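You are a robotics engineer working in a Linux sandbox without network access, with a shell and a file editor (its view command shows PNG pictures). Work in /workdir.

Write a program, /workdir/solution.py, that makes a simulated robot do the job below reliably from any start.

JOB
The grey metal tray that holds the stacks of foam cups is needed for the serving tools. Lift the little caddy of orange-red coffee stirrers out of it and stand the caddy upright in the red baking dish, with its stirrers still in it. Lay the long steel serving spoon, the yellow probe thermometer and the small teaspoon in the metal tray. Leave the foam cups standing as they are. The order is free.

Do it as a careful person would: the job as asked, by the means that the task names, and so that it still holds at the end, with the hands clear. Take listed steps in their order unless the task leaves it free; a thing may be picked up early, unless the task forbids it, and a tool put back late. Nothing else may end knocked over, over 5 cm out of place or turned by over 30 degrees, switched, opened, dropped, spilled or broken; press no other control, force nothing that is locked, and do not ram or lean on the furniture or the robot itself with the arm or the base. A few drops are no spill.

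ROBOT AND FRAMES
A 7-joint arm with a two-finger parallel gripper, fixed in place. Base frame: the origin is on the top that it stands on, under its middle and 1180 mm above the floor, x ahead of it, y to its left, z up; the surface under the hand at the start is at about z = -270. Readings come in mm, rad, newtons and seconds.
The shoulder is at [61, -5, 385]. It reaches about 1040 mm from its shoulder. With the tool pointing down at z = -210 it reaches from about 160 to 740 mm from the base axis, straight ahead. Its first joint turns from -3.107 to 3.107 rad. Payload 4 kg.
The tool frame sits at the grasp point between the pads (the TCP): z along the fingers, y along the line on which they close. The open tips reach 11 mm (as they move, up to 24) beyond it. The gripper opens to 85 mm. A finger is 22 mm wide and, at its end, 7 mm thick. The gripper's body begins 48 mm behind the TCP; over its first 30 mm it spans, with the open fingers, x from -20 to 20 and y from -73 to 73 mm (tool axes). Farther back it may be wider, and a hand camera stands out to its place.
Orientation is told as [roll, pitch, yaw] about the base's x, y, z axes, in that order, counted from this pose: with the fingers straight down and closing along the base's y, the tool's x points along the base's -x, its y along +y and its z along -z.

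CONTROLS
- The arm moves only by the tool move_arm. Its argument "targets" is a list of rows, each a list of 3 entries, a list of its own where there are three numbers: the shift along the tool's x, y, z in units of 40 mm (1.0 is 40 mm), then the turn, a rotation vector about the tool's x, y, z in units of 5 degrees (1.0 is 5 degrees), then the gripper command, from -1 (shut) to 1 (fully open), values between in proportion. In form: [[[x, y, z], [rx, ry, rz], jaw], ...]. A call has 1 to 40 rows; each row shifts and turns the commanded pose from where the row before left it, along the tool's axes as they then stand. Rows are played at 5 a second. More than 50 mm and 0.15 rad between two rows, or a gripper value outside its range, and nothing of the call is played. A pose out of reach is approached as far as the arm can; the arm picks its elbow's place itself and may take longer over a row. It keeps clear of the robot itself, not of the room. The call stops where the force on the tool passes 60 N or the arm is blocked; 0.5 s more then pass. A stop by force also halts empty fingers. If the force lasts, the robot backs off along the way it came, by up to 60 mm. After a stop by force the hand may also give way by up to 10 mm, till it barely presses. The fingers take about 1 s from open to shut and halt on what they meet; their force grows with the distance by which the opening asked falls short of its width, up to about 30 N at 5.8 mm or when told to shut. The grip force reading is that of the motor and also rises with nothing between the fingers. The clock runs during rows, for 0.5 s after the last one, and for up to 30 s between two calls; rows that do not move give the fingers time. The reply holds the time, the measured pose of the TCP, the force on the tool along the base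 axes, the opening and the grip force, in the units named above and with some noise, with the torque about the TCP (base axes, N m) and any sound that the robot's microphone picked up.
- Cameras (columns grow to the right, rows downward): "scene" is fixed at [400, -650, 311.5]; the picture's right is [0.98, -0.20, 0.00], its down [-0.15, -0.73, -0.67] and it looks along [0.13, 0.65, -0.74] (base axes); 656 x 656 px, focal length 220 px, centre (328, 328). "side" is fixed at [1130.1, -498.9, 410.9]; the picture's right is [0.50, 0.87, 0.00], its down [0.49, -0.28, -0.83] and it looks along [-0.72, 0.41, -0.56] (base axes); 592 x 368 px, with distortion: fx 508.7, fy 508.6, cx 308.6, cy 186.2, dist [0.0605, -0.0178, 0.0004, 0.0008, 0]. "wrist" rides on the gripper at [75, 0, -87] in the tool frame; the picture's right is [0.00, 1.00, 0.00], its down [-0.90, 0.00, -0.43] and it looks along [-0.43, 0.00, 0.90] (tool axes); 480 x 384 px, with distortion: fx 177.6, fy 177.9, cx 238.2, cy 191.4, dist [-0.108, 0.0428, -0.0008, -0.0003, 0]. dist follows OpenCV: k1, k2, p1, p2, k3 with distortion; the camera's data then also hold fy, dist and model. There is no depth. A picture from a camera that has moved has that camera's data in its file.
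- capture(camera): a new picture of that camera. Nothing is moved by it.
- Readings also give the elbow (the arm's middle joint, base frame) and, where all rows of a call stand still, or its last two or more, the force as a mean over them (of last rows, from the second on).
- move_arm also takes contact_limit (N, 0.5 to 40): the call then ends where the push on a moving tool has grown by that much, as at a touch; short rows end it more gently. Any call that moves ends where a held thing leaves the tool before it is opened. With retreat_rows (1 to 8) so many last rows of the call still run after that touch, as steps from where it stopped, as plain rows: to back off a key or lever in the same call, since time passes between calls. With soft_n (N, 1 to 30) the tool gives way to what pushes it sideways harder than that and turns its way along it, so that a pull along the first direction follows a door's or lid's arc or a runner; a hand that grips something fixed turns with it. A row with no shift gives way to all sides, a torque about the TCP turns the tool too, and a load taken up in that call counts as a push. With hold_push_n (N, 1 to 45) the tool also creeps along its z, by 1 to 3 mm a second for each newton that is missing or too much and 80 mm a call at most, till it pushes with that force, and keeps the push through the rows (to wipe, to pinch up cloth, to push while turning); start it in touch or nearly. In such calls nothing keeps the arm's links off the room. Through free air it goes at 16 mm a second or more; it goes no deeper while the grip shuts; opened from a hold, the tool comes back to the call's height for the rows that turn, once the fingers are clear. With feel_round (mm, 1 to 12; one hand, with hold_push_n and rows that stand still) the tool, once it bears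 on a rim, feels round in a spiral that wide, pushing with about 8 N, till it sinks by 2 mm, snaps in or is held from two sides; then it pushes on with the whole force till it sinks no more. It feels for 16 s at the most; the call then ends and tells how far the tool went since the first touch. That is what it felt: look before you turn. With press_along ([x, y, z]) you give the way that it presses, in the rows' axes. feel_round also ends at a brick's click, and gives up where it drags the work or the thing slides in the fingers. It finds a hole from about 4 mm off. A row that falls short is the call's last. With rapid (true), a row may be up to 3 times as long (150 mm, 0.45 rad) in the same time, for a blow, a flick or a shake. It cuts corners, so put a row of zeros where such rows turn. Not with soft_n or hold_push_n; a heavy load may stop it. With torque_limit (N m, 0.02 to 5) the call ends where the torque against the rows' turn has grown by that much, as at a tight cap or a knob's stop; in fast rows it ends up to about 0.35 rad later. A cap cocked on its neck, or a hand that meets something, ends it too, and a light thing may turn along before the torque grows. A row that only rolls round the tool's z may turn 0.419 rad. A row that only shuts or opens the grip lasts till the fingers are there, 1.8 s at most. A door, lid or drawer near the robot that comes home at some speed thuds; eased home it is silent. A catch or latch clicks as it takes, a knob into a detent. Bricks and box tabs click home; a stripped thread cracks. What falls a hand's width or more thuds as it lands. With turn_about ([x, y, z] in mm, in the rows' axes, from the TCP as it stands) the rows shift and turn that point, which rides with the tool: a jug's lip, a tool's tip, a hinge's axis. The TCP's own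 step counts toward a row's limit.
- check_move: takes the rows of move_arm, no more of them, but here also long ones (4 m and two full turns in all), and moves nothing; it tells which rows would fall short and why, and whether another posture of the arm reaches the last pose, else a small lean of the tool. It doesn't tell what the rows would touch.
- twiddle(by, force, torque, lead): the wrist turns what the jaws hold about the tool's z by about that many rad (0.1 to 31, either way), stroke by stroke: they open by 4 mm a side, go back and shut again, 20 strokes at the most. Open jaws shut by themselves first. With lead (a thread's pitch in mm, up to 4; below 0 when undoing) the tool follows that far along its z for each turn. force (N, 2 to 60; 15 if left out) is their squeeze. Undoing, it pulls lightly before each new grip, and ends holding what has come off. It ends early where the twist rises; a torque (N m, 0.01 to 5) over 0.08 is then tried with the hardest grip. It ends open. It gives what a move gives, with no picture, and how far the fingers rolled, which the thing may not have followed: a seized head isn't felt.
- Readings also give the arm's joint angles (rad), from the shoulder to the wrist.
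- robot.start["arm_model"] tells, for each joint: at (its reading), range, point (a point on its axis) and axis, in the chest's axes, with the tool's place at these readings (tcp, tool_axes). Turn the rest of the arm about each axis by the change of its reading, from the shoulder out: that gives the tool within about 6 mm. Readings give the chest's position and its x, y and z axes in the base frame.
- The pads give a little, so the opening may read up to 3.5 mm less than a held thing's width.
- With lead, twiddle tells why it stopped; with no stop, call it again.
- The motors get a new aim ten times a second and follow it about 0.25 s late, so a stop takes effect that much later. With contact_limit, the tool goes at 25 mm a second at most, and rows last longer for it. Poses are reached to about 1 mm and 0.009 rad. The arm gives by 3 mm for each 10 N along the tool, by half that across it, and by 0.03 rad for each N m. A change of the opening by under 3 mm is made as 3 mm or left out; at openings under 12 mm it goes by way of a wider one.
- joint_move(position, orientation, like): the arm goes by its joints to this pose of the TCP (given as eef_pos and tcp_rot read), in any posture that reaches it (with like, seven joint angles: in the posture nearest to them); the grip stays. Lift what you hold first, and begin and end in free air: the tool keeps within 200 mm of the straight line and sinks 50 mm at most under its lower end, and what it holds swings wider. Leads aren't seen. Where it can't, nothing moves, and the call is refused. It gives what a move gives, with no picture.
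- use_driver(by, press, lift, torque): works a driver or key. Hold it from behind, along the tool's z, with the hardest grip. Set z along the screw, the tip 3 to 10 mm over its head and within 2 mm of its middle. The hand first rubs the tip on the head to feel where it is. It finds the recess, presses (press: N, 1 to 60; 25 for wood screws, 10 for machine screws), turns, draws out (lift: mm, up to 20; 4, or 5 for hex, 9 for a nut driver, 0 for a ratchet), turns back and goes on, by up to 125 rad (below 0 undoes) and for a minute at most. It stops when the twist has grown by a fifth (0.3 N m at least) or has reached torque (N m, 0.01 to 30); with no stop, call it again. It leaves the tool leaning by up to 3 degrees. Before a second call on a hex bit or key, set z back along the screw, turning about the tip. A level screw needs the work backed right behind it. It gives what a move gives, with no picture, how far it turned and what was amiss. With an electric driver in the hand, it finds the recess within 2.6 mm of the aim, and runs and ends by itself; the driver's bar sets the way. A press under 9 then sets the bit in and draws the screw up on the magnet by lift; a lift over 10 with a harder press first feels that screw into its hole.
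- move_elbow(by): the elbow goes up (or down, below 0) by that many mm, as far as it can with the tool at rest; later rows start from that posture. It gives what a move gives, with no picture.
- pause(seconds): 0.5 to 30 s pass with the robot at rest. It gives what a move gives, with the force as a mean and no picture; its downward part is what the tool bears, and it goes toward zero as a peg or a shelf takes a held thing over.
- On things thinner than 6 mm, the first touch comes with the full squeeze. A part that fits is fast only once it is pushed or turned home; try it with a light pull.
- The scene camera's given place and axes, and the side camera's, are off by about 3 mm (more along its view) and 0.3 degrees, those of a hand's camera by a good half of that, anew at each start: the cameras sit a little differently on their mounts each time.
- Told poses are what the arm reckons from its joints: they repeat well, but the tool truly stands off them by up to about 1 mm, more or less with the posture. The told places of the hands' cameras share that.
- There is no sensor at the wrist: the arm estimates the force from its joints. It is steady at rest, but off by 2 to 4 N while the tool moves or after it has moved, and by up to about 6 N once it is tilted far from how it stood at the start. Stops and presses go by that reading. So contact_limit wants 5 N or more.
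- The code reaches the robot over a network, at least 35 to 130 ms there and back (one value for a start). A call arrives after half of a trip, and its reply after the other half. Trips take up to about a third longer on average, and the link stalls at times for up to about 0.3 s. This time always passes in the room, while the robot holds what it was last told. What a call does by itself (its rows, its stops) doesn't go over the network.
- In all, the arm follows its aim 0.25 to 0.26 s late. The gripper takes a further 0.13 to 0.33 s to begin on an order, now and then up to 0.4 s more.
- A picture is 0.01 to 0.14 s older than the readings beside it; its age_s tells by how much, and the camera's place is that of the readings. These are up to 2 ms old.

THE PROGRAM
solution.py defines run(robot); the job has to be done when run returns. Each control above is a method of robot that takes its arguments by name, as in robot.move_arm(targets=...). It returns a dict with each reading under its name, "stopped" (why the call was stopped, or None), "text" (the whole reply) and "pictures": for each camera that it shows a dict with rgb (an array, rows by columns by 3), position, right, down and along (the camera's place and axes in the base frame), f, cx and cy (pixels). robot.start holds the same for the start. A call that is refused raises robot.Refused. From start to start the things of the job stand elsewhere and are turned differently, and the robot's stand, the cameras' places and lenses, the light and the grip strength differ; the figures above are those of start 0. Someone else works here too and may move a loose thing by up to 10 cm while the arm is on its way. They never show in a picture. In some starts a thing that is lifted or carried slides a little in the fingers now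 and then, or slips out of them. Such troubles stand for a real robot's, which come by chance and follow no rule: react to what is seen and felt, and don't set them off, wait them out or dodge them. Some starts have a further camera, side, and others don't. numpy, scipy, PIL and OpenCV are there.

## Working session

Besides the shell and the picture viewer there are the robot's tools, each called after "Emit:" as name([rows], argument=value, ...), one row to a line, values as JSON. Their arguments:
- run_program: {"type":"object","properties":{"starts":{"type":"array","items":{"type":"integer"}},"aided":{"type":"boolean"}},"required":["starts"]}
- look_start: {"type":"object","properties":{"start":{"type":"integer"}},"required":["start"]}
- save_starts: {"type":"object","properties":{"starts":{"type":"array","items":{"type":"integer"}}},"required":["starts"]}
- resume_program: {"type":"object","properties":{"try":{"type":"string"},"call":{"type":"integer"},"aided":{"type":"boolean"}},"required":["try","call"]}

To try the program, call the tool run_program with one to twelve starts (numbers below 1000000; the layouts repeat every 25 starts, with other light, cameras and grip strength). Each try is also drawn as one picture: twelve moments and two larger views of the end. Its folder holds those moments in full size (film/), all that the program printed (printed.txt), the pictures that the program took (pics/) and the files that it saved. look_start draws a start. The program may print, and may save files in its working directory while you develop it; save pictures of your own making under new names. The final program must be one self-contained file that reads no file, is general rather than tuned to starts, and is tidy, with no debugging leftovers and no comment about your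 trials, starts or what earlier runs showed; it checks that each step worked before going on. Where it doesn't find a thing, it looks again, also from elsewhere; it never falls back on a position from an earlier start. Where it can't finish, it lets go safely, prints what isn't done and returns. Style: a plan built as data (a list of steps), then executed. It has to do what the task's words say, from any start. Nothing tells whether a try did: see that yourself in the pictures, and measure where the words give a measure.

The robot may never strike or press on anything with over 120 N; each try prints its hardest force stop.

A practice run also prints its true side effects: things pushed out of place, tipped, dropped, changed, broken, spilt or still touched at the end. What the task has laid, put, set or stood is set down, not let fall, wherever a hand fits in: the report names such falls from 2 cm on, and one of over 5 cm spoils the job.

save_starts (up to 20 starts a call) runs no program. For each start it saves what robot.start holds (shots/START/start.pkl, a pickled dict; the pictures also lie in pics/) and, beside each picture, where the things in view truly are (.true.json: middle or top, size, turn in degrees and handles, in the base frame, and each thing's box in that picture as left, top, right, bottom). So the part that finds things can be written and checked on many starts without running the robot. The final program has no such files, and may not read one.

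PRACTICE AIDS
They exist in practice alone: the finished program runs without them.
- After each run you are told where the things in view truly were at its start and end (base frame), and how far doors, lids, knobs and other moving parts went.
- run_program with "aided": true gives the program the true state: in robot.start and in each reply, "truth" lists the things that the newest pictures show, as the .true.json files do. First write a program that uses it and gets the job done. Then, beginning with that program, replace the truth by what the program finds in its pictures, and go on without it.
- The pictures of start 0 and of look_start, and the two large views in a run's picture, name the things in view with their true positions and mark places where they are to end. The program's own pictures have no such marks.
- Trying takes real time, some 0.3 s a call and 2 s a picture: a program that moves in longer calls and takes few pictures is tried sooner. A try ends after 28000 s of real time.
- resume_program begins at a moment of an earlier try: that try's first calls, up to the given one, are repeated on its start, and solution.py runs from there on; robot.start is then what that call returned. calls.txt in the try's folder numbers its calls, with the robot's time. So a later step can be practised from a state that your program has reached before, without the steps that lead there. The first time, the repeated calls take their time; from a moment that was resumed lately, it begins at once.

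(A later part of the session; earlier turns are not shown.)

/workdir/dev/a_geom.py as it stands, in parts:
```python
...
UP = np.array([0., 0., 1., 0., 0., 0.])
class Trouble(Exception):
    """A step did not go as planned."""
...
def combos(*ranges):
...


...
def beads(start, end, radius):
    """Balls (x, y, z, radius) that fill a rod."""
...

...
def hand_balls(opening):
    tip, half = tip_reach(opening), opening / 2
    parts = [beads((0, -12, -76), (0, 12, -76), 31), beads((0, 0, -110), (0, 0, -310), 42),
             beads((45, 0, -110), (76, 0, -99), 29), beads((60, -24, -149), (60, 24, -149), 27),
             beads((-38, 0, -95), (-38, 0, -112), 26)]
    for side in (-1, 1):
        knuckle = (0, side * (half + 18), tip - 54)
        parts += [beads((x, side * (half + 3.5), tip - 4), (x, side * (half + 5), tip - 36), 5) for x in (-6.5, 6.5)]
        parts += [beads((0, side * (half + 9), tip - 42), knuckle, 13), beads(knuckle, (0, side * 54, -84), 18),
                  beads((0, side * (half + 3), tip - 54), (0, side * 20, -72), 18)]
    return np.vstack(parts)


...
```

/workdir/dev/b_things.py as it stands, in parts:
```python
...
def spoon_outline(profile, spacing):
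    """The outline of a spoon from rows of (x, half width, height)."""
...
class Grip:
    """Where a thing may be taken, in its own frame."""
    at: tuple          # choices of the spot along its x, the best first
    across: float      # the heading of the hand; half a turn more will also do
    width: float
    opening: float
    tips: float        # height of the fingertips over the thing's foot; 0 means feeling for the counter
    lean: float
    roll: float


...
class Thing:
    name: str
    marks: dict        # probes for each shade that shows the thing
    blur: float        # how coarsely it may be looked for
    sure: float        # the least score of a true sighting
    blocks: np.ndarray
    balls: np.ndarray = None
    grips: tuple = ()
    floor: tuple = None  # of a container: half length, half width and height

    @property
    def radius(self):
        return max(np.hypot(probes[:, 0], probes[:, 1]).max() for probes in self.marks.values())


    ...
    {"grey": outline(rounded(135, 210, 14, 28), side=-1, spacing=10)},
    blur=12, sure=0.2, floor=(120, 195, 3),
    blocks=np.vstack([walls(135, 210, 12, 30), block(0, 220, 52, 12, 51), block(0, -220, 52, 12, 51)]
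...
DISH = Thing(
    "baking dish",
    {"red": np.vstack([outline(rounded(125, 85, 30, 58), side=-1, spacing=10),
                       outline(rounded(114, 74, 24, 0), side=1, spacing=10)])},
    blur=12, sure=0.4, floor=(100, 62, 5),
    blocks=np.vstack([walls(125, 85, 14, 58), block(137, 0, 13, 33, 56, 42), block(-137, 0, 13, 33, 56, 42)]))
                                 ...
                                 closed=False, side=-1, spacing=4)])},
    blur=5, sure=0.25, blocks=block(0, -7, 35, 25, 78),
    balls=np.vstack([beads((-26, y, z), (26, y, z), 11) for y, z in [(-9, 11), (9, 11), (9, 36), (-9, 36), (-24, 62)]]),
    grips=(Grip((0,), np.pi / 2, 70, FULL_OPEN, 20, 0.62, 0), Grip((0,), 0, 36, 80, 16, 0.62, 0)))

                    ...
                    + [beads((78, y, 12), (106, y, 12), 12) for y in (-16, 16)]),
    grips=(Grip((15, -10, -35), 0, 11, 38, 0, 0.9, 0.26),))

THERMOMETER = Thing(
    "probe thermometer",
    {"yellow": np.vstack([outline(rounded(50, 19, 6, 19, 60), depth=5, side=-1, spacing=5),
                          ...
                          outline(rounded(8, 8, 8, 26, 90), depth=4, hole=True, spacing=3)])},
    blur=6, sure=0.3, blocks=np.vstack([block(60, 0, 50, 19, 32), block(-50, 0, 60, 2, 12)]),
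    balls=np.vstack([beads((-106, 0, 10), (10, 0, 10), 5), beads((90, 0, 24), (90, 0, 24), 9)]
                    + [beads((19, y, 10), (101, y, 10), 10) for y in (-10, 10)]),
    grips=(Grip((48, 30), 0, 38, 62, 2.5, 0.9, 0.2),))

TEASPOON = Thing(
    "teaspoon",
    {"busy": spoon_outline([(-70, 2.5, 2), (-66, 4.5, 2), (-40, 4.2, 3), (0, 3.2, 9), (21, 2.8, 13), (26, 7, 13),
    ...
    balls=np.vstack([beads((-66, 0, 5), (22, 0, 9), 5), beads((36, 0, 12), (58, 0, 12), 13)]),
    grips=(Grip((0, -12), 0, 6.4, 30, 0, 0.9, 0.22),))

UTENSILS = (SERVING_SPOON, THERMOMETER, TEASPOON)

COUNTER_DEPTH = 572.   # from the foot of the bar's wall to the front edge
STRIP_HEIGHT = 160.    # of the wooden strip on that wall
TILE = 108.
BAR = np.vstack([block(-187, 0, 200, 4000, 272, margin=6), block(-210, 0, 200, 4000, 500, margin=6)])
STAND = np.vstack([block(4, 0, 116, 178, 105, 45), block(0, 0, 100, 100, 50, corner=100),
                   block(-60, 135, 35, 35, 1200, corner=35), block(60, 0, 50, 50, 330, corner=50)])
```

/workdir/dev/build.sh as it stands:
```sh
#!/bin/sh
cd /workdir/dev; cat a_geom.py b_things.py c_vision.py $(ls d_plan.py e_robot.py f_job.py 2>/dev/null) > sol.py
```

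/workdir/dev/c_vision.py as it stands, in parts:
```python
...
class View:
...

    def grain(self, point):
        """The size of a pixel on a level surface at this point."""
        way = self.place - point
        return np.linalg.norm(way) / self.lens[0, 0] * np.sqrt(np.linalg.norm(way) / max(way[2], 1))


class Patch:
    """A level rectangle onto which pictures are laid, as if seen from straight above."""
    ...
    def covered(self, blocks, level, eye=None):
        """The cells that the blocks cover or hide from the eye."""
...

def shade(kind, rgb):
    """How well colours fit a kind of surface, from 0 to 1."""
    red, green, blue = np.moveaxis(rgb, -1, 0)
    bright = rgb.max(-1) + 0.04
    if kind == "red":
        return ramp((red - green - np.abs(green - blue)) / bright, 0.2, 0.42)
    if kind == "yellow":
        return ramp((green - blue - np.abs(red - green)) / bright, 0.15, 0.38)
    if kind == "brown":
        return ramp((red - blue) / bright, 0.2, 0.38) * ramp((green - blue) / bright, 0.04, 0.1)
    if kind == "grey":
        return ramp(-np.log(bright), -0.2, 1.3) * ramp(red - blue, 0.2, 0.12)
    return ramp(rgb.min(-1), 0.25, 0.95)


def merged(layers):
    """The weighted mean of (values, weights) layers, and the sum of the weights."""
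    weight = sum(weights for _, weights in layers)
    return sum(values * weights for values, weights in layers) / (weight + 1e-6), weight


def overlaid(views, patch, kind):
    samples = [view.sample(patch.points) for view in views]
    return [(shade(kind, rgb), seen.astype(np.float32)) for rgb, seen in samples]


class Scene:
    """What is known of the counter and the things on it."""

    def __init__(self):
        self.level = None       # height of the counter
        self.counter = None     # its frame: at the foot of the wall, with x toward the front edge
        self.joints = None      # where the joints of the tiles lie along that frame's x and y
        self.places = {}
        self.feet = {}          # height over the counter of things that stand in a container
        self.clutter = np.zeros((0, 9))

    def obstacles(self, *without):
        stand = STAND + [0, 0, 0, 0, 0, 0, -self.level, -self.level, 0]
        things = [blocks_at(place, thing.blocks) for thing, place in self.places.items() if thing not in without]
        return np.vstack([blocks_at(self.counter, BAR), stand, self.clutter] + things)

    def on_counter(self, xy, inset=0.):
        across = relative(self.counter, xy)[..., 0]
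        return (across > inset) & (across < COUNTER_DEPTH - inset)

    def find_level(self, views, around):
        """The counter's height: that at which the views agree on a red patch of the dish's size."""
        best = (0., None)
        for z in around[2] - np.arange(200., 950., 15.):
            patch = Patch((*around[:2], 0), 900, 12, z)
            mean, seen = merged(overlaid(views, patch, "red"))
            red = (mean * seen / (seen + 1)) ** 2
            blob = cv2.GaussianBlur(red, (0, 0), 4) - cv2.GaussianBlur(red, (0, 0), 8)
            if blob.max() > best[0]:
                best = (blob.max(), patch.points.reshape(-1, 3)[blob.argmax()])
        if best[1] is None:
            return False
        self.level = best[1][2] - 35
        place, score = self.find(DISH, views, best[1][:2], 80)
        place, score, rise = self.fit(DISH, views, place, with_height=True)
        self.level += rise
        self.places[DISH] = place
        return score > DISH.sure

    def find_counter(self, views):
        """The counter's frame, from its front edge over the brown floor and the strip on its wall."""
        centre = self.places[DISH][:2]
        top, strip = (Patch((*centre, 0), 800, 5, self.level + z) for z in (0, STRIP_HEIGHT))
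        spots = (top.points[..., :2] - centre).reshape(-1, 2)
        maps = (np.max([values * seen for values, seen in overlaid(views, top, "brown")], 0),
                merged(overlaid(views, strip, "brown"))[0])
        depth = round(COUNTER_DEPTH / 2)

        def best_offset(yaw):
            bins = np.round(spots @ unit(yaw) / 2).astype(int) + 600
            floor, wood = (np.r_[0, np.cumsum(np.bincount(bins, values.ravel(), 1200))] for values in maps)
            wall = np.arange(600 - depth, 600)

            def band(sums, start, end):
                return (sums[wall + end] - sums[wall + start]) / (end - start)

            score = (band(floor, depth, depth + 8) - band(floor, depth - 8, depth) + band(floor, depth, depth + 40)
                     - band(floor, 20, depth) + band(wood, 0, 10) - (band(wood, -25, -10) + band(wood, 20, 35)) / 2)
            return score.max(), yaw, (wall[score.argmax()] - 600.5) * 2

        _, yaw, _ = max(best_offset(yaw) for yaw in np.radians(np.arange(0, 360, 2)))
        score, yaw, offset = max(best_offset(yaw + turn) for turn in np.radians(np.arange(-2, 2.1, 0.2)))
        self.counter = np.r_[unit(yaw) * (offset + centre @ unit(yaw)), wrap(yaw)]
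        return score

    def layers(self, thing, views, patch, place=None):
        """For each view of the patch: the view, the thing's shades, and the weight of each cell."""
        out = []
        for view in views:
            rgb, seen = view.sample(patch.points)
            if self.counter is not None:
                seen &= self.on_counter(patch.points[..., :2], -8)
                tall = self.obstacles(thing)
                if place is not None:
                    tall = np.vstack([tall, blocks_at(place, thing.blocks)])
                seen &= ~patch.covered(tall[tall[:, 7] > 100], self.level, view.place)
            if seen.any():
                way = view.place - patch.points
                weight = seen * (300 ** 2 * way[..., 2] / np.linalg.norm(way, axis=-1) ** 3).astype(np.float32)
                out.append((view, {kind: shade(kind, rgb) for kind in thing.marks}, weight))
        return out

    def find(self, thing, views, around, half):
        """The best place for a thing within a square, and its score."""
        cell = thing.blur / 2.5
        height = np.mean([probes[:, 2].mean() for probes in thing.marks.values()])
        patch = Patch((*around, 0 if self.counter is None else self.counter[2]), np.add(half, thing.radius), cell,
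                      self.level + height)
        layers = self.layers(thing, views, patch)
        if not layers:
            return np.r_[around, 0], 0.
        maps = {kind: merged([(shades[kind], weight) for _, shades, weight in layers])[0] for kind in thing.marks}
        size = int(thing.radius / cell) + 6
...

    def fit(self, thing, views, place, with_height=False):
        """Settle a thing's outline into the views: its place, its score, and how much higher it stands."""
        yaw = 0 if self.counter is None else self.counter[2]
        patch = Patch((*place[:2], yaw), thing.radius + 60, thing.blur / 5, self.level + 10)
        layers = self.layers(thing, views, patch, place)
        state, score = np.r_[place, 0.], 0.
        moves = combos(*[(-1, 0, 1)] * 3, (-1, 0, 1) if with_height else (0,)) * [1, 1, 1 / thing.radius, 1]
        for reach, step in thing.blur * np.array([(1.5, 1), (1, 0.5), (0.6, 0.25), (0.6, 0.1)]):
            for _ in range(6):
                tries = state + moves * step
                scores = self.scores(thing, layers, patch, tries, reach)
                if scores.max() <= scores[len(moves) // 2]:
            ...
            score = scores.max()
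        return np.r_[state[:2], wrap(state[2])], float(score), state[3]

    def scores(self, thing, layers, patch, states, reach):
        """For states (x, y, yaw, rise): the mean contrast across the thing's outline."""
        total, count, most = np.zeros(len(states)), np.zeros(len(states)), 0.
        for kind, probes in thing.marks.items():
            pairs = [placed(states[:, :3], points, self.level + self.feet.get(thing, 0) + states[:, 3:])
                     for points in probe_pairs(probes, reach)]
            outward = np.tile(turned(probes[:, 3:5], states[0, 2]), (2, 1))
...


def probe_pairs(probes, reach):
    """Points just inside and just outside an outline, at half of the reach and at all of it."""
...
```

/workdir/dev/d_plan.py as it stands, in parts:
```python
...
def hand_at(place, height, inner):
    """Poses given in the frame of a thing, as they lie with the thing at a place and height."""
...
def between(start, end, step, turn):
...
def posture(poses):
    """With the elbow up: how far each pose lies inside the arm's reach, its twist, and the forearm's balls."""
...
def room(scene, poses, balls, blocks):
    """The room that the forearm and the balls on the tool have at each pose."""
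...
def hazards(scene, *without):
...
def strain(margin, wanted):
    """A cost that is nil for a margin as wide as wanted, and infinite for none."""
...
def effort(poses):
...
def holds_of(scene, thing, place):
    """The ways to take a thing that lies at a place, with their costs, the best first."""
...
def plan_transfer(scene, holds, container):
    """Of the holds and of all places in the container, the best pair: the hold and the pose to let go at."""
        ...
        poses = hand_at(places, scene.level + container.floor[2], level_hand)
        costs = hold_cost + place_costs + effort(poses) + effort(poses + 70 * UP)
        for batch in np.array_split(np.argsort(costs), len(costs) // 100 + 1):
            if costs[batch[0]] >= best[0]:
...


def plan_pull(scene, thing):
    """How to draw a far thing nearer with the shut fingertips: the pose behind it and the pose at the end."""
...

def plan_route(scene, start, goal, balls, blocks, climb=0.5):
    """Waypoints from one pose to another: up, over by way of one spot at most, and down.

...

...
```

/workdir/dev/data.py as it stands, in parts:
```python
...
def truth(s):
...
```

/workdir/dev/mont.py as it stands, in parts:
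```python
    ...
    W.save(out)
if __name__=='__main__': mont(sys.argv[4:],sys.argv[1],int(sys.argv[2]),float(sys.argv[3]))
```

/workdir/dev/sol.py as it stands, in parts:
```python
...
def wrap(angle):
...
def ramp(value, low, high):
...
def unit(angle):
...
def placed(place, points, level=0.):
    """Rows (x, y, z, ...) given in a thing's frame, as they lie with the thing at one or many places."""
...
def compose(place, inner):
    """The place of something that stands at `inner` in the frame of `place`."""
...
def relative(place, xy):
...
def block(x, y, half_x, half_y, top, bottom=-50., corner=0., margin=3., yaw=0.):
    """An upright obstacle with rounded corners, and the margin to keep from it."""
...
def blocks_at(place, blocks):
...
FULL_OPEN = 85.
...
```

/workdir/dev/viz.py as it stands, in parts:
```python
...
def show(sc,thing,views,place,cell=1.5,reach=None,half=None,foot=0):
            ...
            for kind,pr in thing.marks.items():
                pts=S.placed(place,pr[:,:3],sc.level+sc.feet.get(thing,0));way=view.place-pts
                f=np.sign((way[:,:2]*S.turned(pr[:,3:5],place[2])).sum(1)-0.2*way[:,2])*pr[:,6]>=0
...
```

View /tmp/m.png

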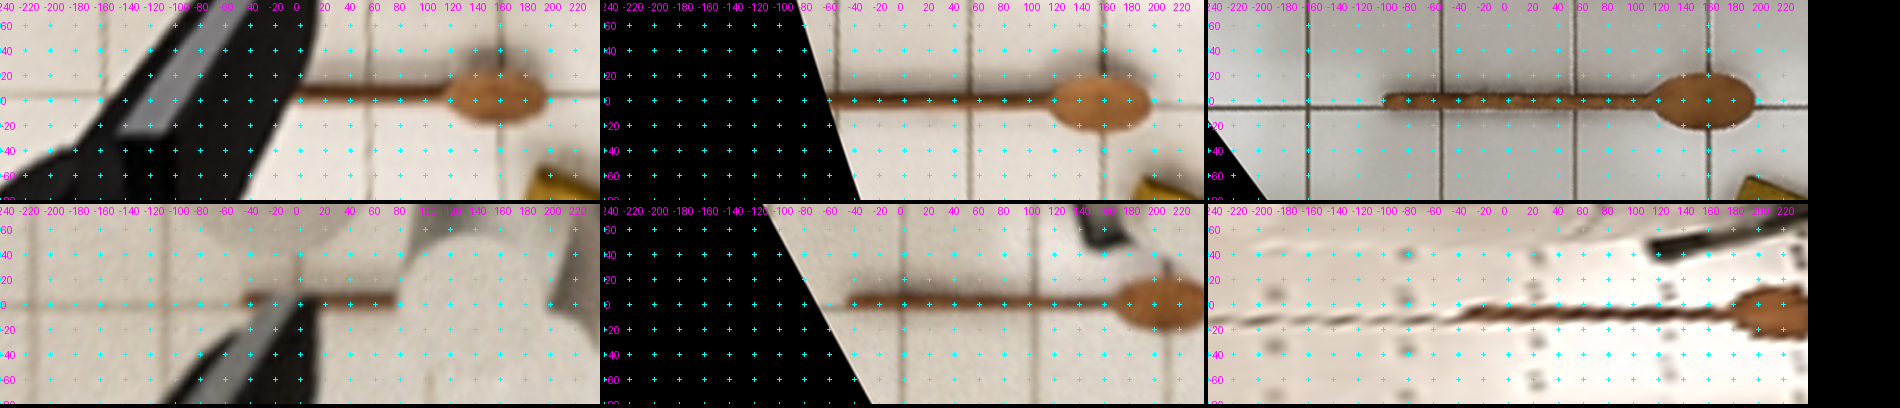

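```bash
cd /workdir/dev; python3 - <<'E'
s=open('b_things.py').read()
s=s.replace('''    floor: tuple = None  # of a container: half length, half width and height
''','''    floor: tuple = None  # of a container: half length, half width and height
    rim: float = None
''')
s=s.replace("floor=(120, 195, 3),","floor=(120, 195, 3), rim=30,").replace("floor=(100, 62, 5),","floor=(100, 62, 5), rim=58,")
s=s.replace("FULL_OPEN, 20, 0.62, 0), Grip((0,), 0, 36, 80, 16, 0.62, 0)","FULL_OPEN, 18, 0.6, 0), Grip((0,), 0, 36, 80, 16, 0.6, 0)")
s=s.replace("0, 11, 38, 0, 0.9, 0.26)","0, 11, 38, 1, 0.9, 0.26)").replace("0, 6.4, 30, 0, 0.9, 0.22)","0, 6.4, 30, 1, 0.9, 0.22)").replace("0, 38, 62, 2.5, 0.9, 0.2)","0, 38, 62, 1.5, 0.9, 0.2)")
s=s.replace("thing's foot; 0 means feeling for the counter","thing's foot")
s=s.replace("np.vstack([block(60, 0, 50, 19, 32), block(-50, 0, 60, 2, 12)]),","np.vstack([block(60, 0, 50, 19, 20), block(90, 0, 9, 9, 33, corner=9, margin=6), block(-50, 0, 60, 2, 12)]),").replace("blur=6, sure=0.3, blocks=","blur=6, sure=0.3,\n    blocks=")
s=s.replace('''UTENSILS = (''','''WOODEN_SPOON = Thing(
    "wooden spoon",
    {"brown": spoon_outline([(-149, 5, 7), (66, 5.5, 7), (76, 14, 7), (92, 20, 7), (109, 22, 7), (126, 20, 7),
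                             (141, 13, 7), (149, 3, 7)], 8)},
    blur=8, sure=0.4, blocks=np.vstack([block(-40, 0, 109, 6, 14), block(109, 0, 40, 22, 14, corner=20)]))

UTENSILS = (''')
s=s.replace('''BAR = np.vstack([block(-187, 0, 200, 4000, 272, margin=6), block(-210, 0, 200, 4000, 500, margin=6)])''','''BAR = np.vstack([block(-200, 0, 200, 4000, 272, margin=6), block(-187, 0, 200, 4000, 272, 140, margin=6),
                 block(-210, 0, 200, 4000, 475, margin=6)])''')
s=s.replace("TILE = 108.\n","")
open('b_things.py','w').write(s)

s=open('c_vision.py').read()
a=s.index('def shade(');b=s.index('def merged(')
s=s[:a]+'''def shade(kind, rgb, seen, cell):
    """How well the colours on a patch fit a kind of surface, from 0 to 1."""
    red, green, blue = np.moveaxis(rgb, -1, 0)
    bright = rgb.max(-1) + 0.04
    if kind == "red":
        return ramp((red - green - np.abs(green - blue)) / bright, 0.2, 0.42)
    if kind == "yellow":
        return ramp((green - blue - np.abs(red - green)) / bright, 0.15, 0.38)
    if kind == "brown":
        return ramp((red - blue) / bright, 0.2, 0.38) * ramp((green - blue) / bright, 0.04, 0.1)
    if kind == "grey":
        return ramp(-np.log(bright), -0.2, 1.3) * ramp(red - blue, 0.2, 0.12)
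    if kind == "steel":
        return ramp(rgb.min(-1), 0.25, 0.95)
    dark = (ramp(-np.log(bright), -0.5, 2.05) * 255).astype(np.uint8)
    dark[~seen] = np.median(dark[seen])
    ground = cv2.medianBlur(dark, 2 * int(40 / cell) + 1)
    return ramp(cv2.absdiff(dark, ground).astype(np.float32), 4, 50)


'''+s[b:]
s=s.replace("[(shade(kind, rgb), seen.astype","[(shade(kind, rgb, seen, patch.cell), seen.astype")
a=s.index('class Scene:');b=s.index('    def find_level')
s=s[:a]+'''class Scene:
    """What is known of the counter and the things on it."""

    def __init__(self):
        self.level = None       # height of the counter
        self.doubt = 9.         # how far that may be off
        self.counter = None     # its frame: at the foot of the wall, with x toward the front edge
        self.places = {}

    def obstacles(self, *without):
        stand = STAND + [0, 0, 0, 0, 0, 0, -self.level, -self.level, 0]
        things = [blocks_at(place, thing.blocks) for thing, place in self.places.items() if thing not in without]
        return np.vstack([blocks_at(self.counter, BAR), stand] + things)

    def on_counter(self, xy, inset=0.):
        across = relative(self.counter, xy)[..., 0]
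        return (across > inset) & (across < COUNTER_DEPTH - inset)

    def container_at(self, points):
        for container, place in self.places.items():
            if container.floor and (np.abs(relative(place, points[..., :2])) < np.add(container.floor[:2], 6)).all():
                return container
        return None

    def container_of(self, thing):
        return self.container_at(placed(self.places[thing], thing.balls))

    def foot(self, thing, place=None):
        """The height on which a thing stands, at its own place or another."""
        container = None if thing.floor else self.container_at(self.places[thing] if place is None else place)
        return self.level + (container.floor[2] if container else 0)

    def touched(self, rise):
        """Take note that the counter was felt so much higher than thought."""
        self.level, self.doubt = self.level + rise, 4.
        return rise

'''+s[b:]
s=s.replace('''        place, score = self.find(DISH, views, best[1][:2], 80)
        place, score, rise = self.fit(DISH, views, place, with_height=True)
        self.level += rise
        self.places[DISH] = place
        return score > DISH.sure
''','''        self.places[DISH] = self.find(DISH, views, best[1][:2], 80)[0]
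        return self.settle_level(views)

    def settle_level(self, views):
        self.places[DISH], score, rise = self.fit(DISH, views, self.places[DISH], with_height=True)
        self.level += rise
        return score > DISH.sure
''')
s=s.replace('''        maps = (np.max([values * seen for values, seen in overlaid(views, top, "brown")], 0),
                merged(overlaid(views, strip, "brown"))[0])''','''        layers = overlaid(views, top, "brown")
        maps = ((np.max([values * seen for values, seen in layers], 0) + merged(layers)[0]) / 2,
                merged(overlaid(views, strip, "brown"))[0])''')
s=s.replace('''- band(floor, 20, depth) + band(wood, 0, 10) - (band(wood, -25, -10) + band(wood, 20, 35)) / 2)''','''- band(floor, 20, depth) - band(floor, -40, 0)
                     + band(wood, 0, 10) - (band(wood, -25, -10) + band(wood, 20, 35)) / 2)''')
s=s.replace('''        score, yaw, offset = max(best''','''        _, yaw, offset = max(best''').replace('''wrap(yaw)]
        return score
''','''wrap(yaw)]

    def search(self, thing, views):
        """Look for a thing all over the counter."""
        along = relative(self.counter, self.places[DISH][:2])[1]
        middle = compose(self.counter, (COUNTER_DEPTH / 2, along, 0))
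        place, score = self.find(thing, views, middle[:2], (COUNTER_DEPTH / 2, 900))
        self.places.pop(thing, None)
        if score > thing.sure:
            self.places[thing] = place
        return score > thing.sure

    def update(self, thing, views):
        """Look for a thing near its last place."""
        place, score = self.find(thing, views, self.places[thing][:2], 130)
        if score > thing.sure:
            self.places[thing] = place
        return score > thing.sure

    def confirm(self, thing, views, within, keep=False):
        """Whether a thing still is where it was; unless that place is to be kept, it is made more exact."""
        before = self.places[thing]
        place, score, _ = self.fit(thing, views, before)
        moved = np.hypot(*(place - before)[:2]) + abs(wrap(place[2] - before[2])) * thing.radius / 2
        if score < thing.sure or moved > within:
            return False
        if not keep:
            self.places[thing] = place
        return True
''')
s=s.replace('''                tall = self.obstacles(thing)
                if place is not None:
                    tall = np.vstack([tall, blocks_at(place, thing.blocks)])
                seen &= ~patch.covered(tall[tall[:, 7] > 100], self.level, view.place)
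''','''                seen &= ~patch.covered(hiding, self.level, view.place)
''')
s=s.replace('''        out = []
        for view in views:
''','''        if self.counter is not None:
            hiding = self.obstacles(thing)
            if thing not in UTENSILS:
                hiding = np.vstack([hiding] + ([] if place is None else [blocks_at(place, thing.blocks)]))
                hiding = hiding[hiding[:, 7] > 100]
        out = []
        for view in views:
''')
s=s.replace("{kind: shade(kind, rgb) for","{kind: shade(kind, rgb, seen, patch.cell) for")
s=s.replace("def fit(self, thing, views, place, with_height=False):","def fit(self, thing, views, place, foot=None, with_height=False):")
s=s.replace('''        patch = Patch((*place[:2], yaw), thing.radius + 60, thing.blur / 5, self.level + 10)
''','''        foot = self.foot(thing, place) if foot is None else foot
        patch = Patch((*place[:2], yaw), thing.radius + 60, thing.blur / 5, foot + 10)
''')
s=s.replace("state, score = np.r_[place, 0.], 0.","state, score = np.r_[place, foot], 0.").replace("float(score), state[3]","float(score), state[3] - foot")
s=s.replace('''[placed(states[:, :3], points, self.level + self.feet.get(thing, 0) + states[:, 3:])
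                     for points in probe_pairs(probes, reach)]''','''[placed(states[:, :3], points, states[:, 3:]) for points in probe_pairs(probes, reach)]''').replace("(x, y, yaw, rise)","(x, y, yaw, foot)")
s=s.replace('''
    def grain(self, point):
        """The size of a pixel on a level surface at this point."""
        way = self.place - point
        return np.linalg.norm(way) / self.lens[0, 0] * np.sqrt(np.linalg.norm(way) / max(way[2], 1))
''','')
open('c_vision.py','w').write(s)
E
sed -i 's/sc.level+sc.feet.get(thing,0)/sc.foot(thing,place)/' viz.py
cat > t9.py <<'E'
# offline planner test with true places
import sol as S;from data import *
import time,sys
NAMES={'caddy':S.CADDY,'tray':S.TRAY,'dish':S.DISH,'spoon':S.SERVING_SPOON,'thermometer':S.THERMOMETER,'teaspoon':S.TEASPOON}
CT={1:(-200,90),4:(-200,90),10:(-198,135),21:(-198,135),16:(150,45),20:(150,45)}
def scene_of(s):
    T=truth(s);sc=S.Scene();sc.level=T['z'];o,a=CT.get(s%25,(150,0));a=np.radians(a);sc.counter=np.r_[S.unit(a)*o,a]
    for k,t in NAMES.items(): sc.places[t]=T[k]
    return sc
if __name__=='__main__':
  for s in map(int,sys.argv[1:]) if sys.argv[1:] else range(25):
    sc=scene_of(s);line=f'{s:2d}';t0=time.time()
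    for th,co in ((S.CADDY,S.DISH),(S.SERVING_SPOON,S.TRAY),(S.THERMOMETER,S.TRAY),(S.TEASPOON,S.TRAY)):
      line+=' |'
      for k in range(5):
        H=S.holds_of(sc,th,sc.places[th]);P=S.plan_transfer(sc,H,co)
        if P: break
        try: h,e,m=S.plan_pull(sc,th)
        except S.Trouble: line+=' NOPULL(%d)'%len(H);break
        line+=' pull%.1f'%h[4];sc.places[th]=m
      if not P: line+=' FAIL';continue
      hold,pose=P;g=S.hand_at(sc.places[th],sc.foot(th),hold.inner)
      try: r=S.plan_route(sc,g,pose+50*S.UP,hold.balls,S.hazards(sc,th),3);rs='v%d z%.0f'%(len(r)-3,r[0][2]-sc.level)
      except S.Trouble: rs='NOROUTE'
      sc.places[th]=hold.place(pose);q=S.relative(sc.places[co],sc.places[th][:2])
      line+=' %s f%d l%.1f r%.2f>(%.0f,%.0f,%.0f) %s'%(th.grips.index(hold.grip),hold.inner[3]>2,hold.inner[4],hold.inner[5],*q,np.degrees(S.wrap(sc.places[th][2]-sc.places[co][2])),rs)
    print(line,'%.0fs'%(time.time()-t0),flush=True)
E
sh build.sh; python3 t9.py
```

```text
 0 | NOPULL(0) FAIL | 0 f0 l-0.0 r0.00>(-68,50,-78) v0 z120 | 0 f1 l-0.0 r0.00>(-4,68,96) v0 z120 | 0 f0 l0.1 r-0.07>(59,133,-50) v0 z80 5s
 1 | NOPULL(0) FAIL | 0 f0 l0.3 r-0.09>(-46,51,-108) v1 z100 | pull0.6 0 f1 l-0.0 r0.13>(22,73,72) v1 z80 | 0 f1 l0.6 r0.00>(-68,110,72) v1 z80 5s
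 2 | NOPULL(0) FAIL | 0 f0 l-0.1 r0.00>(-68,50,-78) v1 z120 | 0 f1 l-0.0 r0.00>(-4,68,96) v1 z120 | 0 f1 l-0.0 r0.00>(68,128,130) v0 z80 4s
 3 | NOPULL(0) FAIL | 0 f0 l-0.0 r0.00>(-68,50,-78) v1 z100 | 0 f1 l0.5 r0.07>(-3,50,102) v1 z120 | 0 f0 l-0.0 r0.00>(60,128,-50) v0 z80 5s
 4 | NOPULL(0) FAIL | 0 f0 l-0.2 r0.00>(-44,56,108) v0 z120 | 0 f0 l0.4 r0.20>(-81,21,-78) v1 z100 | 0 f1 l0.1 r0.00>(4,98,90) v1 z80 5s
 5 | NOPULL(0) FAIL | 0 f0 l-0.0 r0.00>(-68,50,-78) v1 z120 | 0 f1 l-0.0 r0.00>(-4,68,96) v1 z120 | 0 f1 l0.2 r0.07>(69,123,130) v0 z60 5s
 6 | NOPULL(0) FAIL | 0 f0 l-0.0 r0.00>(-68,50,-78) v1 z100 | 0 f1 l-0.0 r0.00>(-4,68,96) v0 z120 | 0 f0 l0.1 r0.15>(62,136,-50) v0 z60 4s
 7 | NOPULL(0) FAIL | 0 f1 l-0.0 r0.00>(-60,44,96) v1 z120 | 0 f0 l0.1 r-0.13>(6,68,78) v1 z150 | 0 f1 l0.1 r0.00>(-92,2,96) v1 z80 5s
 8 | NOPULL(0) FAIL | 0 f1 l-0.0 r0.00>(-60,44,96) v1 z120 | 0 f0 l0.3 r0.07>(3,68,84) v1 z100 | 0 f0 l0.2 r0.00>(-92,-10,-90) v0 z120 5s
 9 | NOPULL(0) FAIL | 0 f1 l-0.0 r0.00>(-60,44,96) v1 z120 | 0 f1 l-0.0 r0.00>(12,68,84) v0 z120 | 0 f0 l0.2 r0.00>(-92,-10,-90) v1 z80 4s
10 | NOPULL(0) FAIL | 0 f0 l0.3 r0.00>(-68,50,-78) v1 z120 | pull1.0 pull0.6 0 f1 l0.1 r-0.20>(-7,68,96) v0 z120 | 0 f0 l0.1 r0.00>(60,128,-50) v1 z80 4s
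11 | NOPULL(0) FAIL | 0 f1 l0.2 r0.00>(-60,44,96) v1 z120 | 0 f0 l-0.1 r0.00>(4,68,78) v1 z80 | 0 f1 l-0.0 r0.07>(-91,14,96) v1 z100 5s
12 | NOPULL(0) FAIL | 0 f0 l0.2 r0.00>(-68,50,-78) v1 z120 | 0 f0 l0.1 r0.07>(-5,68,96) v1 z100 | 0 f1 l-0.0 r0.00>(68,128,130) v0 z80 3s
13 | pull0.2 NOPULL(0) FAIL | 0 f0 l-0.0 r0.00>(-28,50,72) v1 z120 | pull0.6 0 f0 l0.1 r0.13>(-86,62,84) v0 z60 | 0 f1 l0.2 r0.00>(68,104,-90) v1 z80 4s
14 | pull0.2 NOPULL(0) FAIL | 0 f1 l0.1 r0.00>(-68,50,-78) v0 z430 | 0 f0 l0.2 r0.00>(-4,68,96) v1 z120 | 0 f0 l-0.1 r-0.15>(79,74,90) v1 z80 6s
15 | NOPULL(0) FAIL | 0 f1 l0.2 r0.00>(-52,50,72) v1 z120 | 0 f1 l0.2 r0.00>(28,80,50) v0 z120 | 0 f0 l-0.1 r0.00>(-28,-34,50) v1 z120 5s
16 | NOPULL(0) FAIL | 0 f0 l-0.0 r0.00>(-68,50,-78) v1 z120 | 0 f1 l0.3 r-0.07>(-5,68,96) v1 z120 | 0 f0 l-0.0 r0.00>(60,134,-50) v0 z80 3s
17 | NOPULL(0) FAIL | 0 f0 l-0.0 r0.00>(-68,50,-78) v1 z120 | 0 f1 l-0.0 r0.07>(-3,68,96) v0 z120 | 0 f0 l0.1 r0.00>(60,134,-50) v1 z80 3s
18 | NOPULL(0) FAIL | 0 f1 l-0.0 r0.00>(-60,44,96) v1 z120 | 0 f0 l0.3 r0.00>(4,68,84) v1 z80 | 0 f1 l-0.0 r0.00>(-92,14,96) v1 z80 3s
19 | pull0.2 NOPULL(0) FAIL | 0 f0 l-0.0 r0.00>(-28,50,72) v1 z120 | 0 f0 l-0.1 r0.00>(-84,62,84) v0 z80 | 0 f0 l0.2 r0.00>(60,74,84) v1 z80 6s
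20 | NOPULL(0) FAIL | 0 f0 l-0.0 r0.00>(-68,50,-78) v1 z120 | 0 f1 l0.2 r0.00>(-4,68,96) v0 z120 | 0 f0 l-0.0 r0.00>(60,134,-50) v1 z80 4s
21 | NOPULL(0) FAIL | 0 f0 l-0.6 r-0.09>(-11,73,50) v1 z100 | 0 f1 l-0.0 r0.00>(-76,86,72) v1 z100 | 0 f1 l0.5 r0.07>(-35,-34,72) v1 z120 3s
22 | NOPULL(0) FAIL | 0 f1 l-0.0 r0.00>(-52,50,72) v1 z120 | 0 f0 l-0.0 r0.07>(27,87,50) v1 z100 | 0 f1 l-0.1 r0.00>(-92,98,90) v0 z80 5s
23 | NOPULL(0) FAIL | 0 f0 l-0.0 r0.00>(-68,50,-78) v1 z120 | 0 f1 l0.5 r0.00>(-4,50,102) v0 z120 | 0 f1 l0.1 r0.07>(61,129,130) v0 z60 4s
24 | pull0.2 NOPULL(0) FAIL | 0 f0 l-0.1 r0.09>(-30,51,72) v1 z100 | 0 f1 l-0.0 r0.00>(-84,62,84) v0 z80 | 0 f1 l-0.0 r0.00>(68,104,-90) v1 z80 4s
```

```bash
cd /workdir/dev; python3 - <<'E'
s=open('b_things.py').read()
s=s.replace("blocks=block(0, -7, 35, 25, 78),","blocks=np.vstack([block(0, 0, 35, 18, 46), block(0, -23, 30, 10, 74, margin=0)]),").replace("FULL_OPEN, 18, 0.6, 0), Grip((0,), 0, 36, 80, 16, 0.6, 0)","FULL_OPEN, 22, 0.6, 0), Grip((0,), 0, 36, FULL_OPEN, 25, 0.6, 0)")
open('b_things.py','w').write(s)
E
sh build.sh; python3 t9.py
```

```text
 0 | 0 f1 l-0.1 r0.00>(-0,0,-150) v0 z120 | 0 f0 l-0.0 r0.00>(-68,50,-78) v0 z120 | 0 f0 l0.2 r0.00>(52,62,-90) v0 z80 | 0 f0 l-0.1 r-0.07>(-21,104,-90) v1 z80 3s
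 1 | 0 f1 l0.2 r0.00>(0,0,180) v0 z120 | 0 f0 l0.4 r0.00>(-28,50,-108) v1 z100 | pull0.6 0 f0 l0.2 r-0.13>(58,56,-90) v0 z80 | 0 f1 l0.5 r0.00>(-60,98,72) v0 z80 3s
 2 | 0 f1 l-0.1 r0.00>(0,0,135) v0 z120 | 0 f0 l-0.0 r0.00>(4,50,-72) v0 z120 | 0 f1 l-0.0 r0.00>(68,68,102) v0 z80 | 0 f1 l0.1 r0.00>(-52,14,90) v0 z80 4s
 3 | 0 f1 l-0.0 r0.00>(0,0,135) v0 z120 | 0 f0 l-0.0 r0.00>(-68,50,-78) v0 z120 | 0 f1 l0.5 r0.07>(53,44,90) v1 z80 | 0 f0 l-0.0 r0.00>(-20,104,-90) v1 z80 3s
 4 | 0 f1 l0.3 r0.00>(-0,-0,-180) v0 z120 | 0 f0 l-0.2 r0.00>(-4,68,130) v1 z80 | 0 f0 l0.6 r0.07>(37,105,-50) v0 z60 | 0 f1 l0.4 r0.00>(-68,2,90) v1 z80 3s
 5 | 0 f1 l-0.1 r0.00>(0,0,-45) v0 z120 | 0 f0 l-0.0 r0.00>(-68,50,-78) v0 z120 | 0 f0 l0.2 r0.00>(52,62,-90) v1 z80 | 0 f1 l0.2 r0.07>(-27,104,90) v0 z60 5s
 6 | 0 f1 l-0.1 r0.00>(0,0,-0) v0 z120 | 0 f0 l-0.0 r0.00>(-68,50,-78) v1 z100 | 0 f0 l0.2 r0.00>(52,62,-90) v0 z80 | 0 f0 l0.1 r0.15>(-17,104,-90) v0 z60 4s
 7 | 0 f1 l-0.1 r0.00>(0,-0,-45) v0 z120 | 0 f1 l-0.0 r0.00>(4,50,108) v0 z120 | 0 f0 l0.3 r-0.07>(-69,38,-78) v1 z80 | 0 f1 l0.1 r0.00>(68,44,90) v0 z60 3s
 8 | 0 f1 l-0.1 r0.00>(0,-0,-45) v0 z120 | 0 f1 l-0.0 r0.00>(4,50,108) v0 z120 | 0 f0 l0.3 r0.07>(-67,38,-78) v1 z80 | 0 f0 l-0.0 r0.00>(68,62,-90) v0 z80 3s
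 9 | 0 f1 l-0.1 r0.00>(0,0,135) v0 z120 | 0 f1 l-0.0 r0.00>(4,50,108) v0 z120 | 0 f1 l0.1 r0.00>(68,50,96) v0 z60 | 0 f0 l0.2 r0.00>(-68,8,-90) v0 z60 5s
10 | 0 f1 l0.3 r0.00>(0,-0,-0) v0 z120 | 0 f0 l0.3 r0.00>(-28,50,-108) v1 z100 | pull1.0 pull0.6 0 f0 l0.4 r0.07>(61,62,-90) v0 z80 | 0 f0 l0.1 r0.00>(-68,104,-102) v1 z80 4s
11 | 0 f1 l-0.1 r0.00>(-0,0,-165) v0 z120 | 0 f1 l0.2 r0.00>(4,50,108) v1 z100 | 0 f0 l0.1 r0.00>(-68,62,-78) v1 z100 | 0 f1 l0.2 r0.00>(68,44,90) v0 z60 4s
12 | 0 f1 l-0.1 r0.00>(0,0,135) v0 z120 | 0 f1 l-0.0 r0.00>(4,50,108) v0 z120 | 0 f0 l0.2 r0.00>(-68,50,-78) v1 z80 | 0 f1 l-0.0 r0.00>(68,44,90) v0 z60 4s
13 | 0 f0 l-0.0 r0.00>(0,-0,-45) v1 z120 | 0 f0 l-0.0 r0.00>(4,50,108) v1 z280 | pull0.6 0 f0 l0.2 r0.13>(66,50,96) v1 z80 | 0 f1 l0.2 r0.00>(-68,56,-78) v1 z60 8s
14 | 0 f0 l-0.0 r0.00>(0,0,-135) v1 z280 | 0 f1 l0.1 r0.00>(-68,50,-78) v0 z430 | 0 f1 l-0.0 r0.00>(52,62,-90) v1 z80 | 0 f0 l-0.0 r-0.15>(-1,74,90) v1 z80 8s
15 | 0 f1 l-0.0 r0.00>(-0,-0,45) v0 z120 | 0 f1 l-0.0 r0.00>(4,50,108) v0 z120 | 0 f1 l-0.1 r0.00>(68,50,96) v0 z60 | 0 f1 l0.2 r0.00>(-44,2,90) v0 z80 3s
16 | 0 f1 l-0.1 r0.00>(0,0,45) v0 z120 | 0 f0 l-0.0 r0.00>(-68,50,-78) v0 z120 | 0 f1 l0.3 r-0.07>(59,44,90) v0 z80 | 0 f0 l-0.1 r0.00>(-20,104,-90) v0 z80 3s
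17 | 0 f1 l-0.1 r0.00>(0,0,165) v0 z120 | 0 f0 l-0.0 r0.00>(-68,50,-78) v1 z120 | 0 f0 l0.1 r-0.07>(43,62,-90) v1 z80 | 0 f0 l0.1 r0.00>(-20,104,-90) v1 z80 5s
18 | 0 f1 l-0.1 r0.00>(-0,0,-45) v0 z120 | 0 f1 l-0.0 r0.00>(4,50,108) v0 z120 | 0 f0 l0.3 r0.00>(-68,38,-78) v1 z80 | 0 f1 l-0.0 r0.00>(68,44,90) v0 z80 5s
19 | 1 f1 l-0.1 r0.00>(-0,0,0) v1 z120 | 0 f0 l-0.0 r0.00>(4,50,108) v1 z120 | 0 f0 l-0.0 r0.00>(68,50,102) v1 z80 | 0 f0 l-0.0 r0.07>(-69,14,90) v0 z60 8s
20 | 0 f1 l-0.0 r0.00>(-0,0,-45) v0 z120 | 0 f0 l-0.0 r0.00>(-68,50,-78) v0 z120 | 0 f1 l0.2 r0.00>(60,44,90) v0 z60 | 0 f0 l-0.0 r0.00>(-20,104,-90) v1 z80 5s
21 | 0 f1 l0.3 r0.00>(0,0,-180) v0 z120 | 0 f0 l-0.3 r-0.17>(6,66,50) v1 z100 | 0 f1 l0.2 r0.00>(-84,74,78) v1 z80 | 0 f1 l0.6 r0.00>(60,2,90) v0 z80 4s
22 | 0 f1 l0.1 r0.00>(0,0,-180) v0 z120 | 0 f1 l-0.0 r0.00>(4,50,108) v1 z80 | 0 f0 l0.1 r0.07>(-67,62,-78) v1 z80 | 0 f0 l-0.0 r0.00>(68,62,-90) v0 z60 4s
23 | 0 f1 l-0.1 r0.00>(0,0,135) v0 z120 | 0 f0 l-0.0 r0.00>(-68,50,-78) v0 z120 | 0 f0 l0.2 r-0.13>(58,62,-90) v1 z60 | 0 f1 l0.1 r0.07>(-27,104,90) v0 z60 3s
24 | 0 f0 l-0.0 r0.00>(0,-0,135) NOROUTE | 0 f0 l-0.1 r0.09>(2,49,108) v0 z430 | 0 f1 l-0.0 r0.00>(-68,38,-78) v1 z60 | 0 f1 l-0.0 r0.00>(68,104,-90) v1 z80 7s
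```

```bash
cd /workdir/dev; python3 - <<'E'
s=open('d_plan.py').read()
a=s.index('def plan_route(')
s=s[:a]+'''def plan_route(scene, start, goal, balls, blocks, climb):
    """Waypoints from one pose to another: up, over, straight or by a lane along the counter, and down.

    climb is the cost of each mm of height, against 1 for each mm of the way.
    """
    ends = np.array([start, goal])
    least_room = min(room(scene, ends, balls, blocks).min(), 0) - 1
    least_slack = min(posture(ends)[0].min(), 0) - 3

    def strains(poses):
        reached = strain(posture(poses)[0] - least_slack, 1)
        return reached + strain(room(scene, poses, balls, blocks) - least_room, 30)

    @lru_cache(maxsize=None)
    def length(a, b):
        return np.linalg.norm(np.subtract(b, a) * [1, 1, 1, 60, 60, 60])

    @lru_cache(maxsize=None)
    def toll(a, b):
        return 0.1 * max(length(a, b), 1) * strains(between(np.array(a), np.array(b), 15, 0.1)).mean()

    start, goal = tuple(start), tuple(goal)
    first, last = relative(scene.counter, ends[:, :2])[:, 1]
    grid = combos(np.arange(90, COUNTER_DEPTH, 45), np.linspace(0, 1, 4), (0, 0.5, 1))
    spots = placed(scene.counter, np.column_stack([grid[:, 0], first + grid[:, 1] * (last - first), 0 * grid[:, 0]]))
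    lanes = np.column_stack([spots, ends[0, 3:] + grid[:, 2:] * (ends[1] - ends[0])[3:]])
    ahead = grid[None] - grid[:, None]
    follows = (ahead[..., 0] == 0) & (ahead[..., 1] > 0) & (ahead[..., 2] >= 0)
    routes = []
    for z in np.unique(np.maximum(scene.level + np.array([60, 80, 100, 125, 160, 220, 300, 380, 450, 540]),
                                  ends[:, 2].min())):
        over_start, over_goal = ((*pose[:2], max(z, pose[2]), *pose[3:]) for pose in (start, goal))
        exits = [tuple(over_start + np.r_[shift, 0, 0, 0, 0]) for shift in combos((0, -45, 45), (0, -45, 45))]
        leave = min(exits, key=lambda pose: toll(start, pose) + 2 * length(over_start, pose))
        fixed = climb * z + toll(start, leave) + toll(over_goal, goal) + length(start, leave) + length(over_goal, goal)
        free = np.isfinite(strains(lanes + z * UP))
        vias = [tuple(pose) for pose in lanes + z * UP]
        detours = ([[]] + [[vias[k]] for k in np.flatnonzero(free)]
                   + [[vias[j], vias[k]] for j, k in np.argwhere(follows & free & free[:, None])])
        for detour in detours:
            stops = [leave, *detour, over_goal]
            routes.append((fixed + sum(map(length, stops, stops[1:])) + 40 * len(detour), stops))
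    best = (np.inf, None)
    for cost, stops in sorted(routes):
        if cost >= best[0]:
            break
        for k in (-2, 0, 1)[:len(stops) - 1]:
            cost += toll(stops[k], stops[k + 1]) if cost < best[0] else 0
        if cost < best[0]:
            best = (cost, stops + [goal])
    if best[1] is None:
        raise Trouble("there is no clear way for the hand")
    return np.array(best[1])

'''
s=s.replace('''        costs = hold_cost + place_costs + effort(poses) + effort(poses + 70 * UP)
''','''        swing = np.abs(poses[:, 3] - hand_at(scene.places[thing], 0, hold.inner)[3])
        costs = hold_cost + place_costs + effort(poses) + effort(poses + 70 * UP) + 4 * swing
''')
open('d_plan.py','w').write(s)
s=open('a_geom.py').read()
s=s.replace("knuckle = (0, side * (half + 18), tip - 54)","knuckle = (0, side * (half + 14), tip - 54)").replace("beads(knuckle, (0, side * 54, -84), 18)","beads(knuckle, (0, side * 54, -84), 17)")
open('a_geom.py','w').write(s)
s=open('b_things.py').read()
s=s.replace("block(-187, 0, 200, 4000, 272, 140, margin=6)","block(-188, 0, 200, 4000, 272, 140)")
open('b_things.py','w').write(s)
E
sh build.sh; python3 t9.py 13 14 19 24 4 21 0
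```

```text
13 | 0 f0 l-0.1 r0.00>(0,-0,-150) v1 z125 | 0 f0 l-0.0 r0.00>(4,50,108) v2 z125 | pull0.6 0 f0 l0.2 r0.13>(66,50,96) v1 z80 | 0 f1 l0.2 r0.00>(-76,62,-84) v1 z60 5s
14 | 0 f0 l-0.1 r0.00>(0,0,-165) v1 z300 | 0 f1 l0.1 r0.00>(-68,50,-78) v2 z160 | 0 f1 l-0.0 r0.00>(60,62,-90) v1 z100 | 0 f1 l0.1 r0.15>(-15,92,-90) v1 z80 9s
19 | 0 f0 l-0.1 r0.00>(-0,0,45) v2 z125 | 0 f0 l-0.0 r0.00>(4,50,108) v2 z125 | 0 f1 l-0.0 r0.00>(-68,50,-78) v1 z60 | 0 f0 l0.2 r0.00>(60,104,90) v0 z60 9s
24 | 0 f0 l-0.1 r0.00>(0,-0,45) v2 z125 | 0 f0 l-0.1 r0.09>(2,49,108) v1 z80 | 0 f1 l-0.0 r0.00>(-68,38,-78) v0 z60 | 0 f1 l-0.0 r0.00>(76,104,-90) v1 z80 5s
 4 | 0 f1 l0.3 r0.00>(-0,-0,-180) v0 z125 | 0 f0 l-0.2 r0.00>(4,68,50) v1 z80 | 0 f0 l0.6 r0.07>(37,19,-130) v0 z60 | 0 f1 l0.1 r0.00>(-76,98,90) v0 z80 4s
21 | 0 f1 l0.3 r0.00>(0,0,150) v0 z125 | 0 f0 l-0.3 r-0.17>(6,66,50) v1 z100 | 0 f1 l0.2 r0.00>(-84,74,78) v1 z80 | 0 f1 l0.6 r0.00>(60,2,90) v0 z60 4s
 0 | 0 f1 l-0.1 r0.00>(-0,0,-180) v0 z125 | 0 f0 l-0.0 r0.00>(-68,50,-78) v0 z125 | 0 f1 l-0.0 r0.00>(60,44,90) v0 z60 | 0 f0 l-0.1 r-0.07>(-21,104,-90) v0 z80 5s
```

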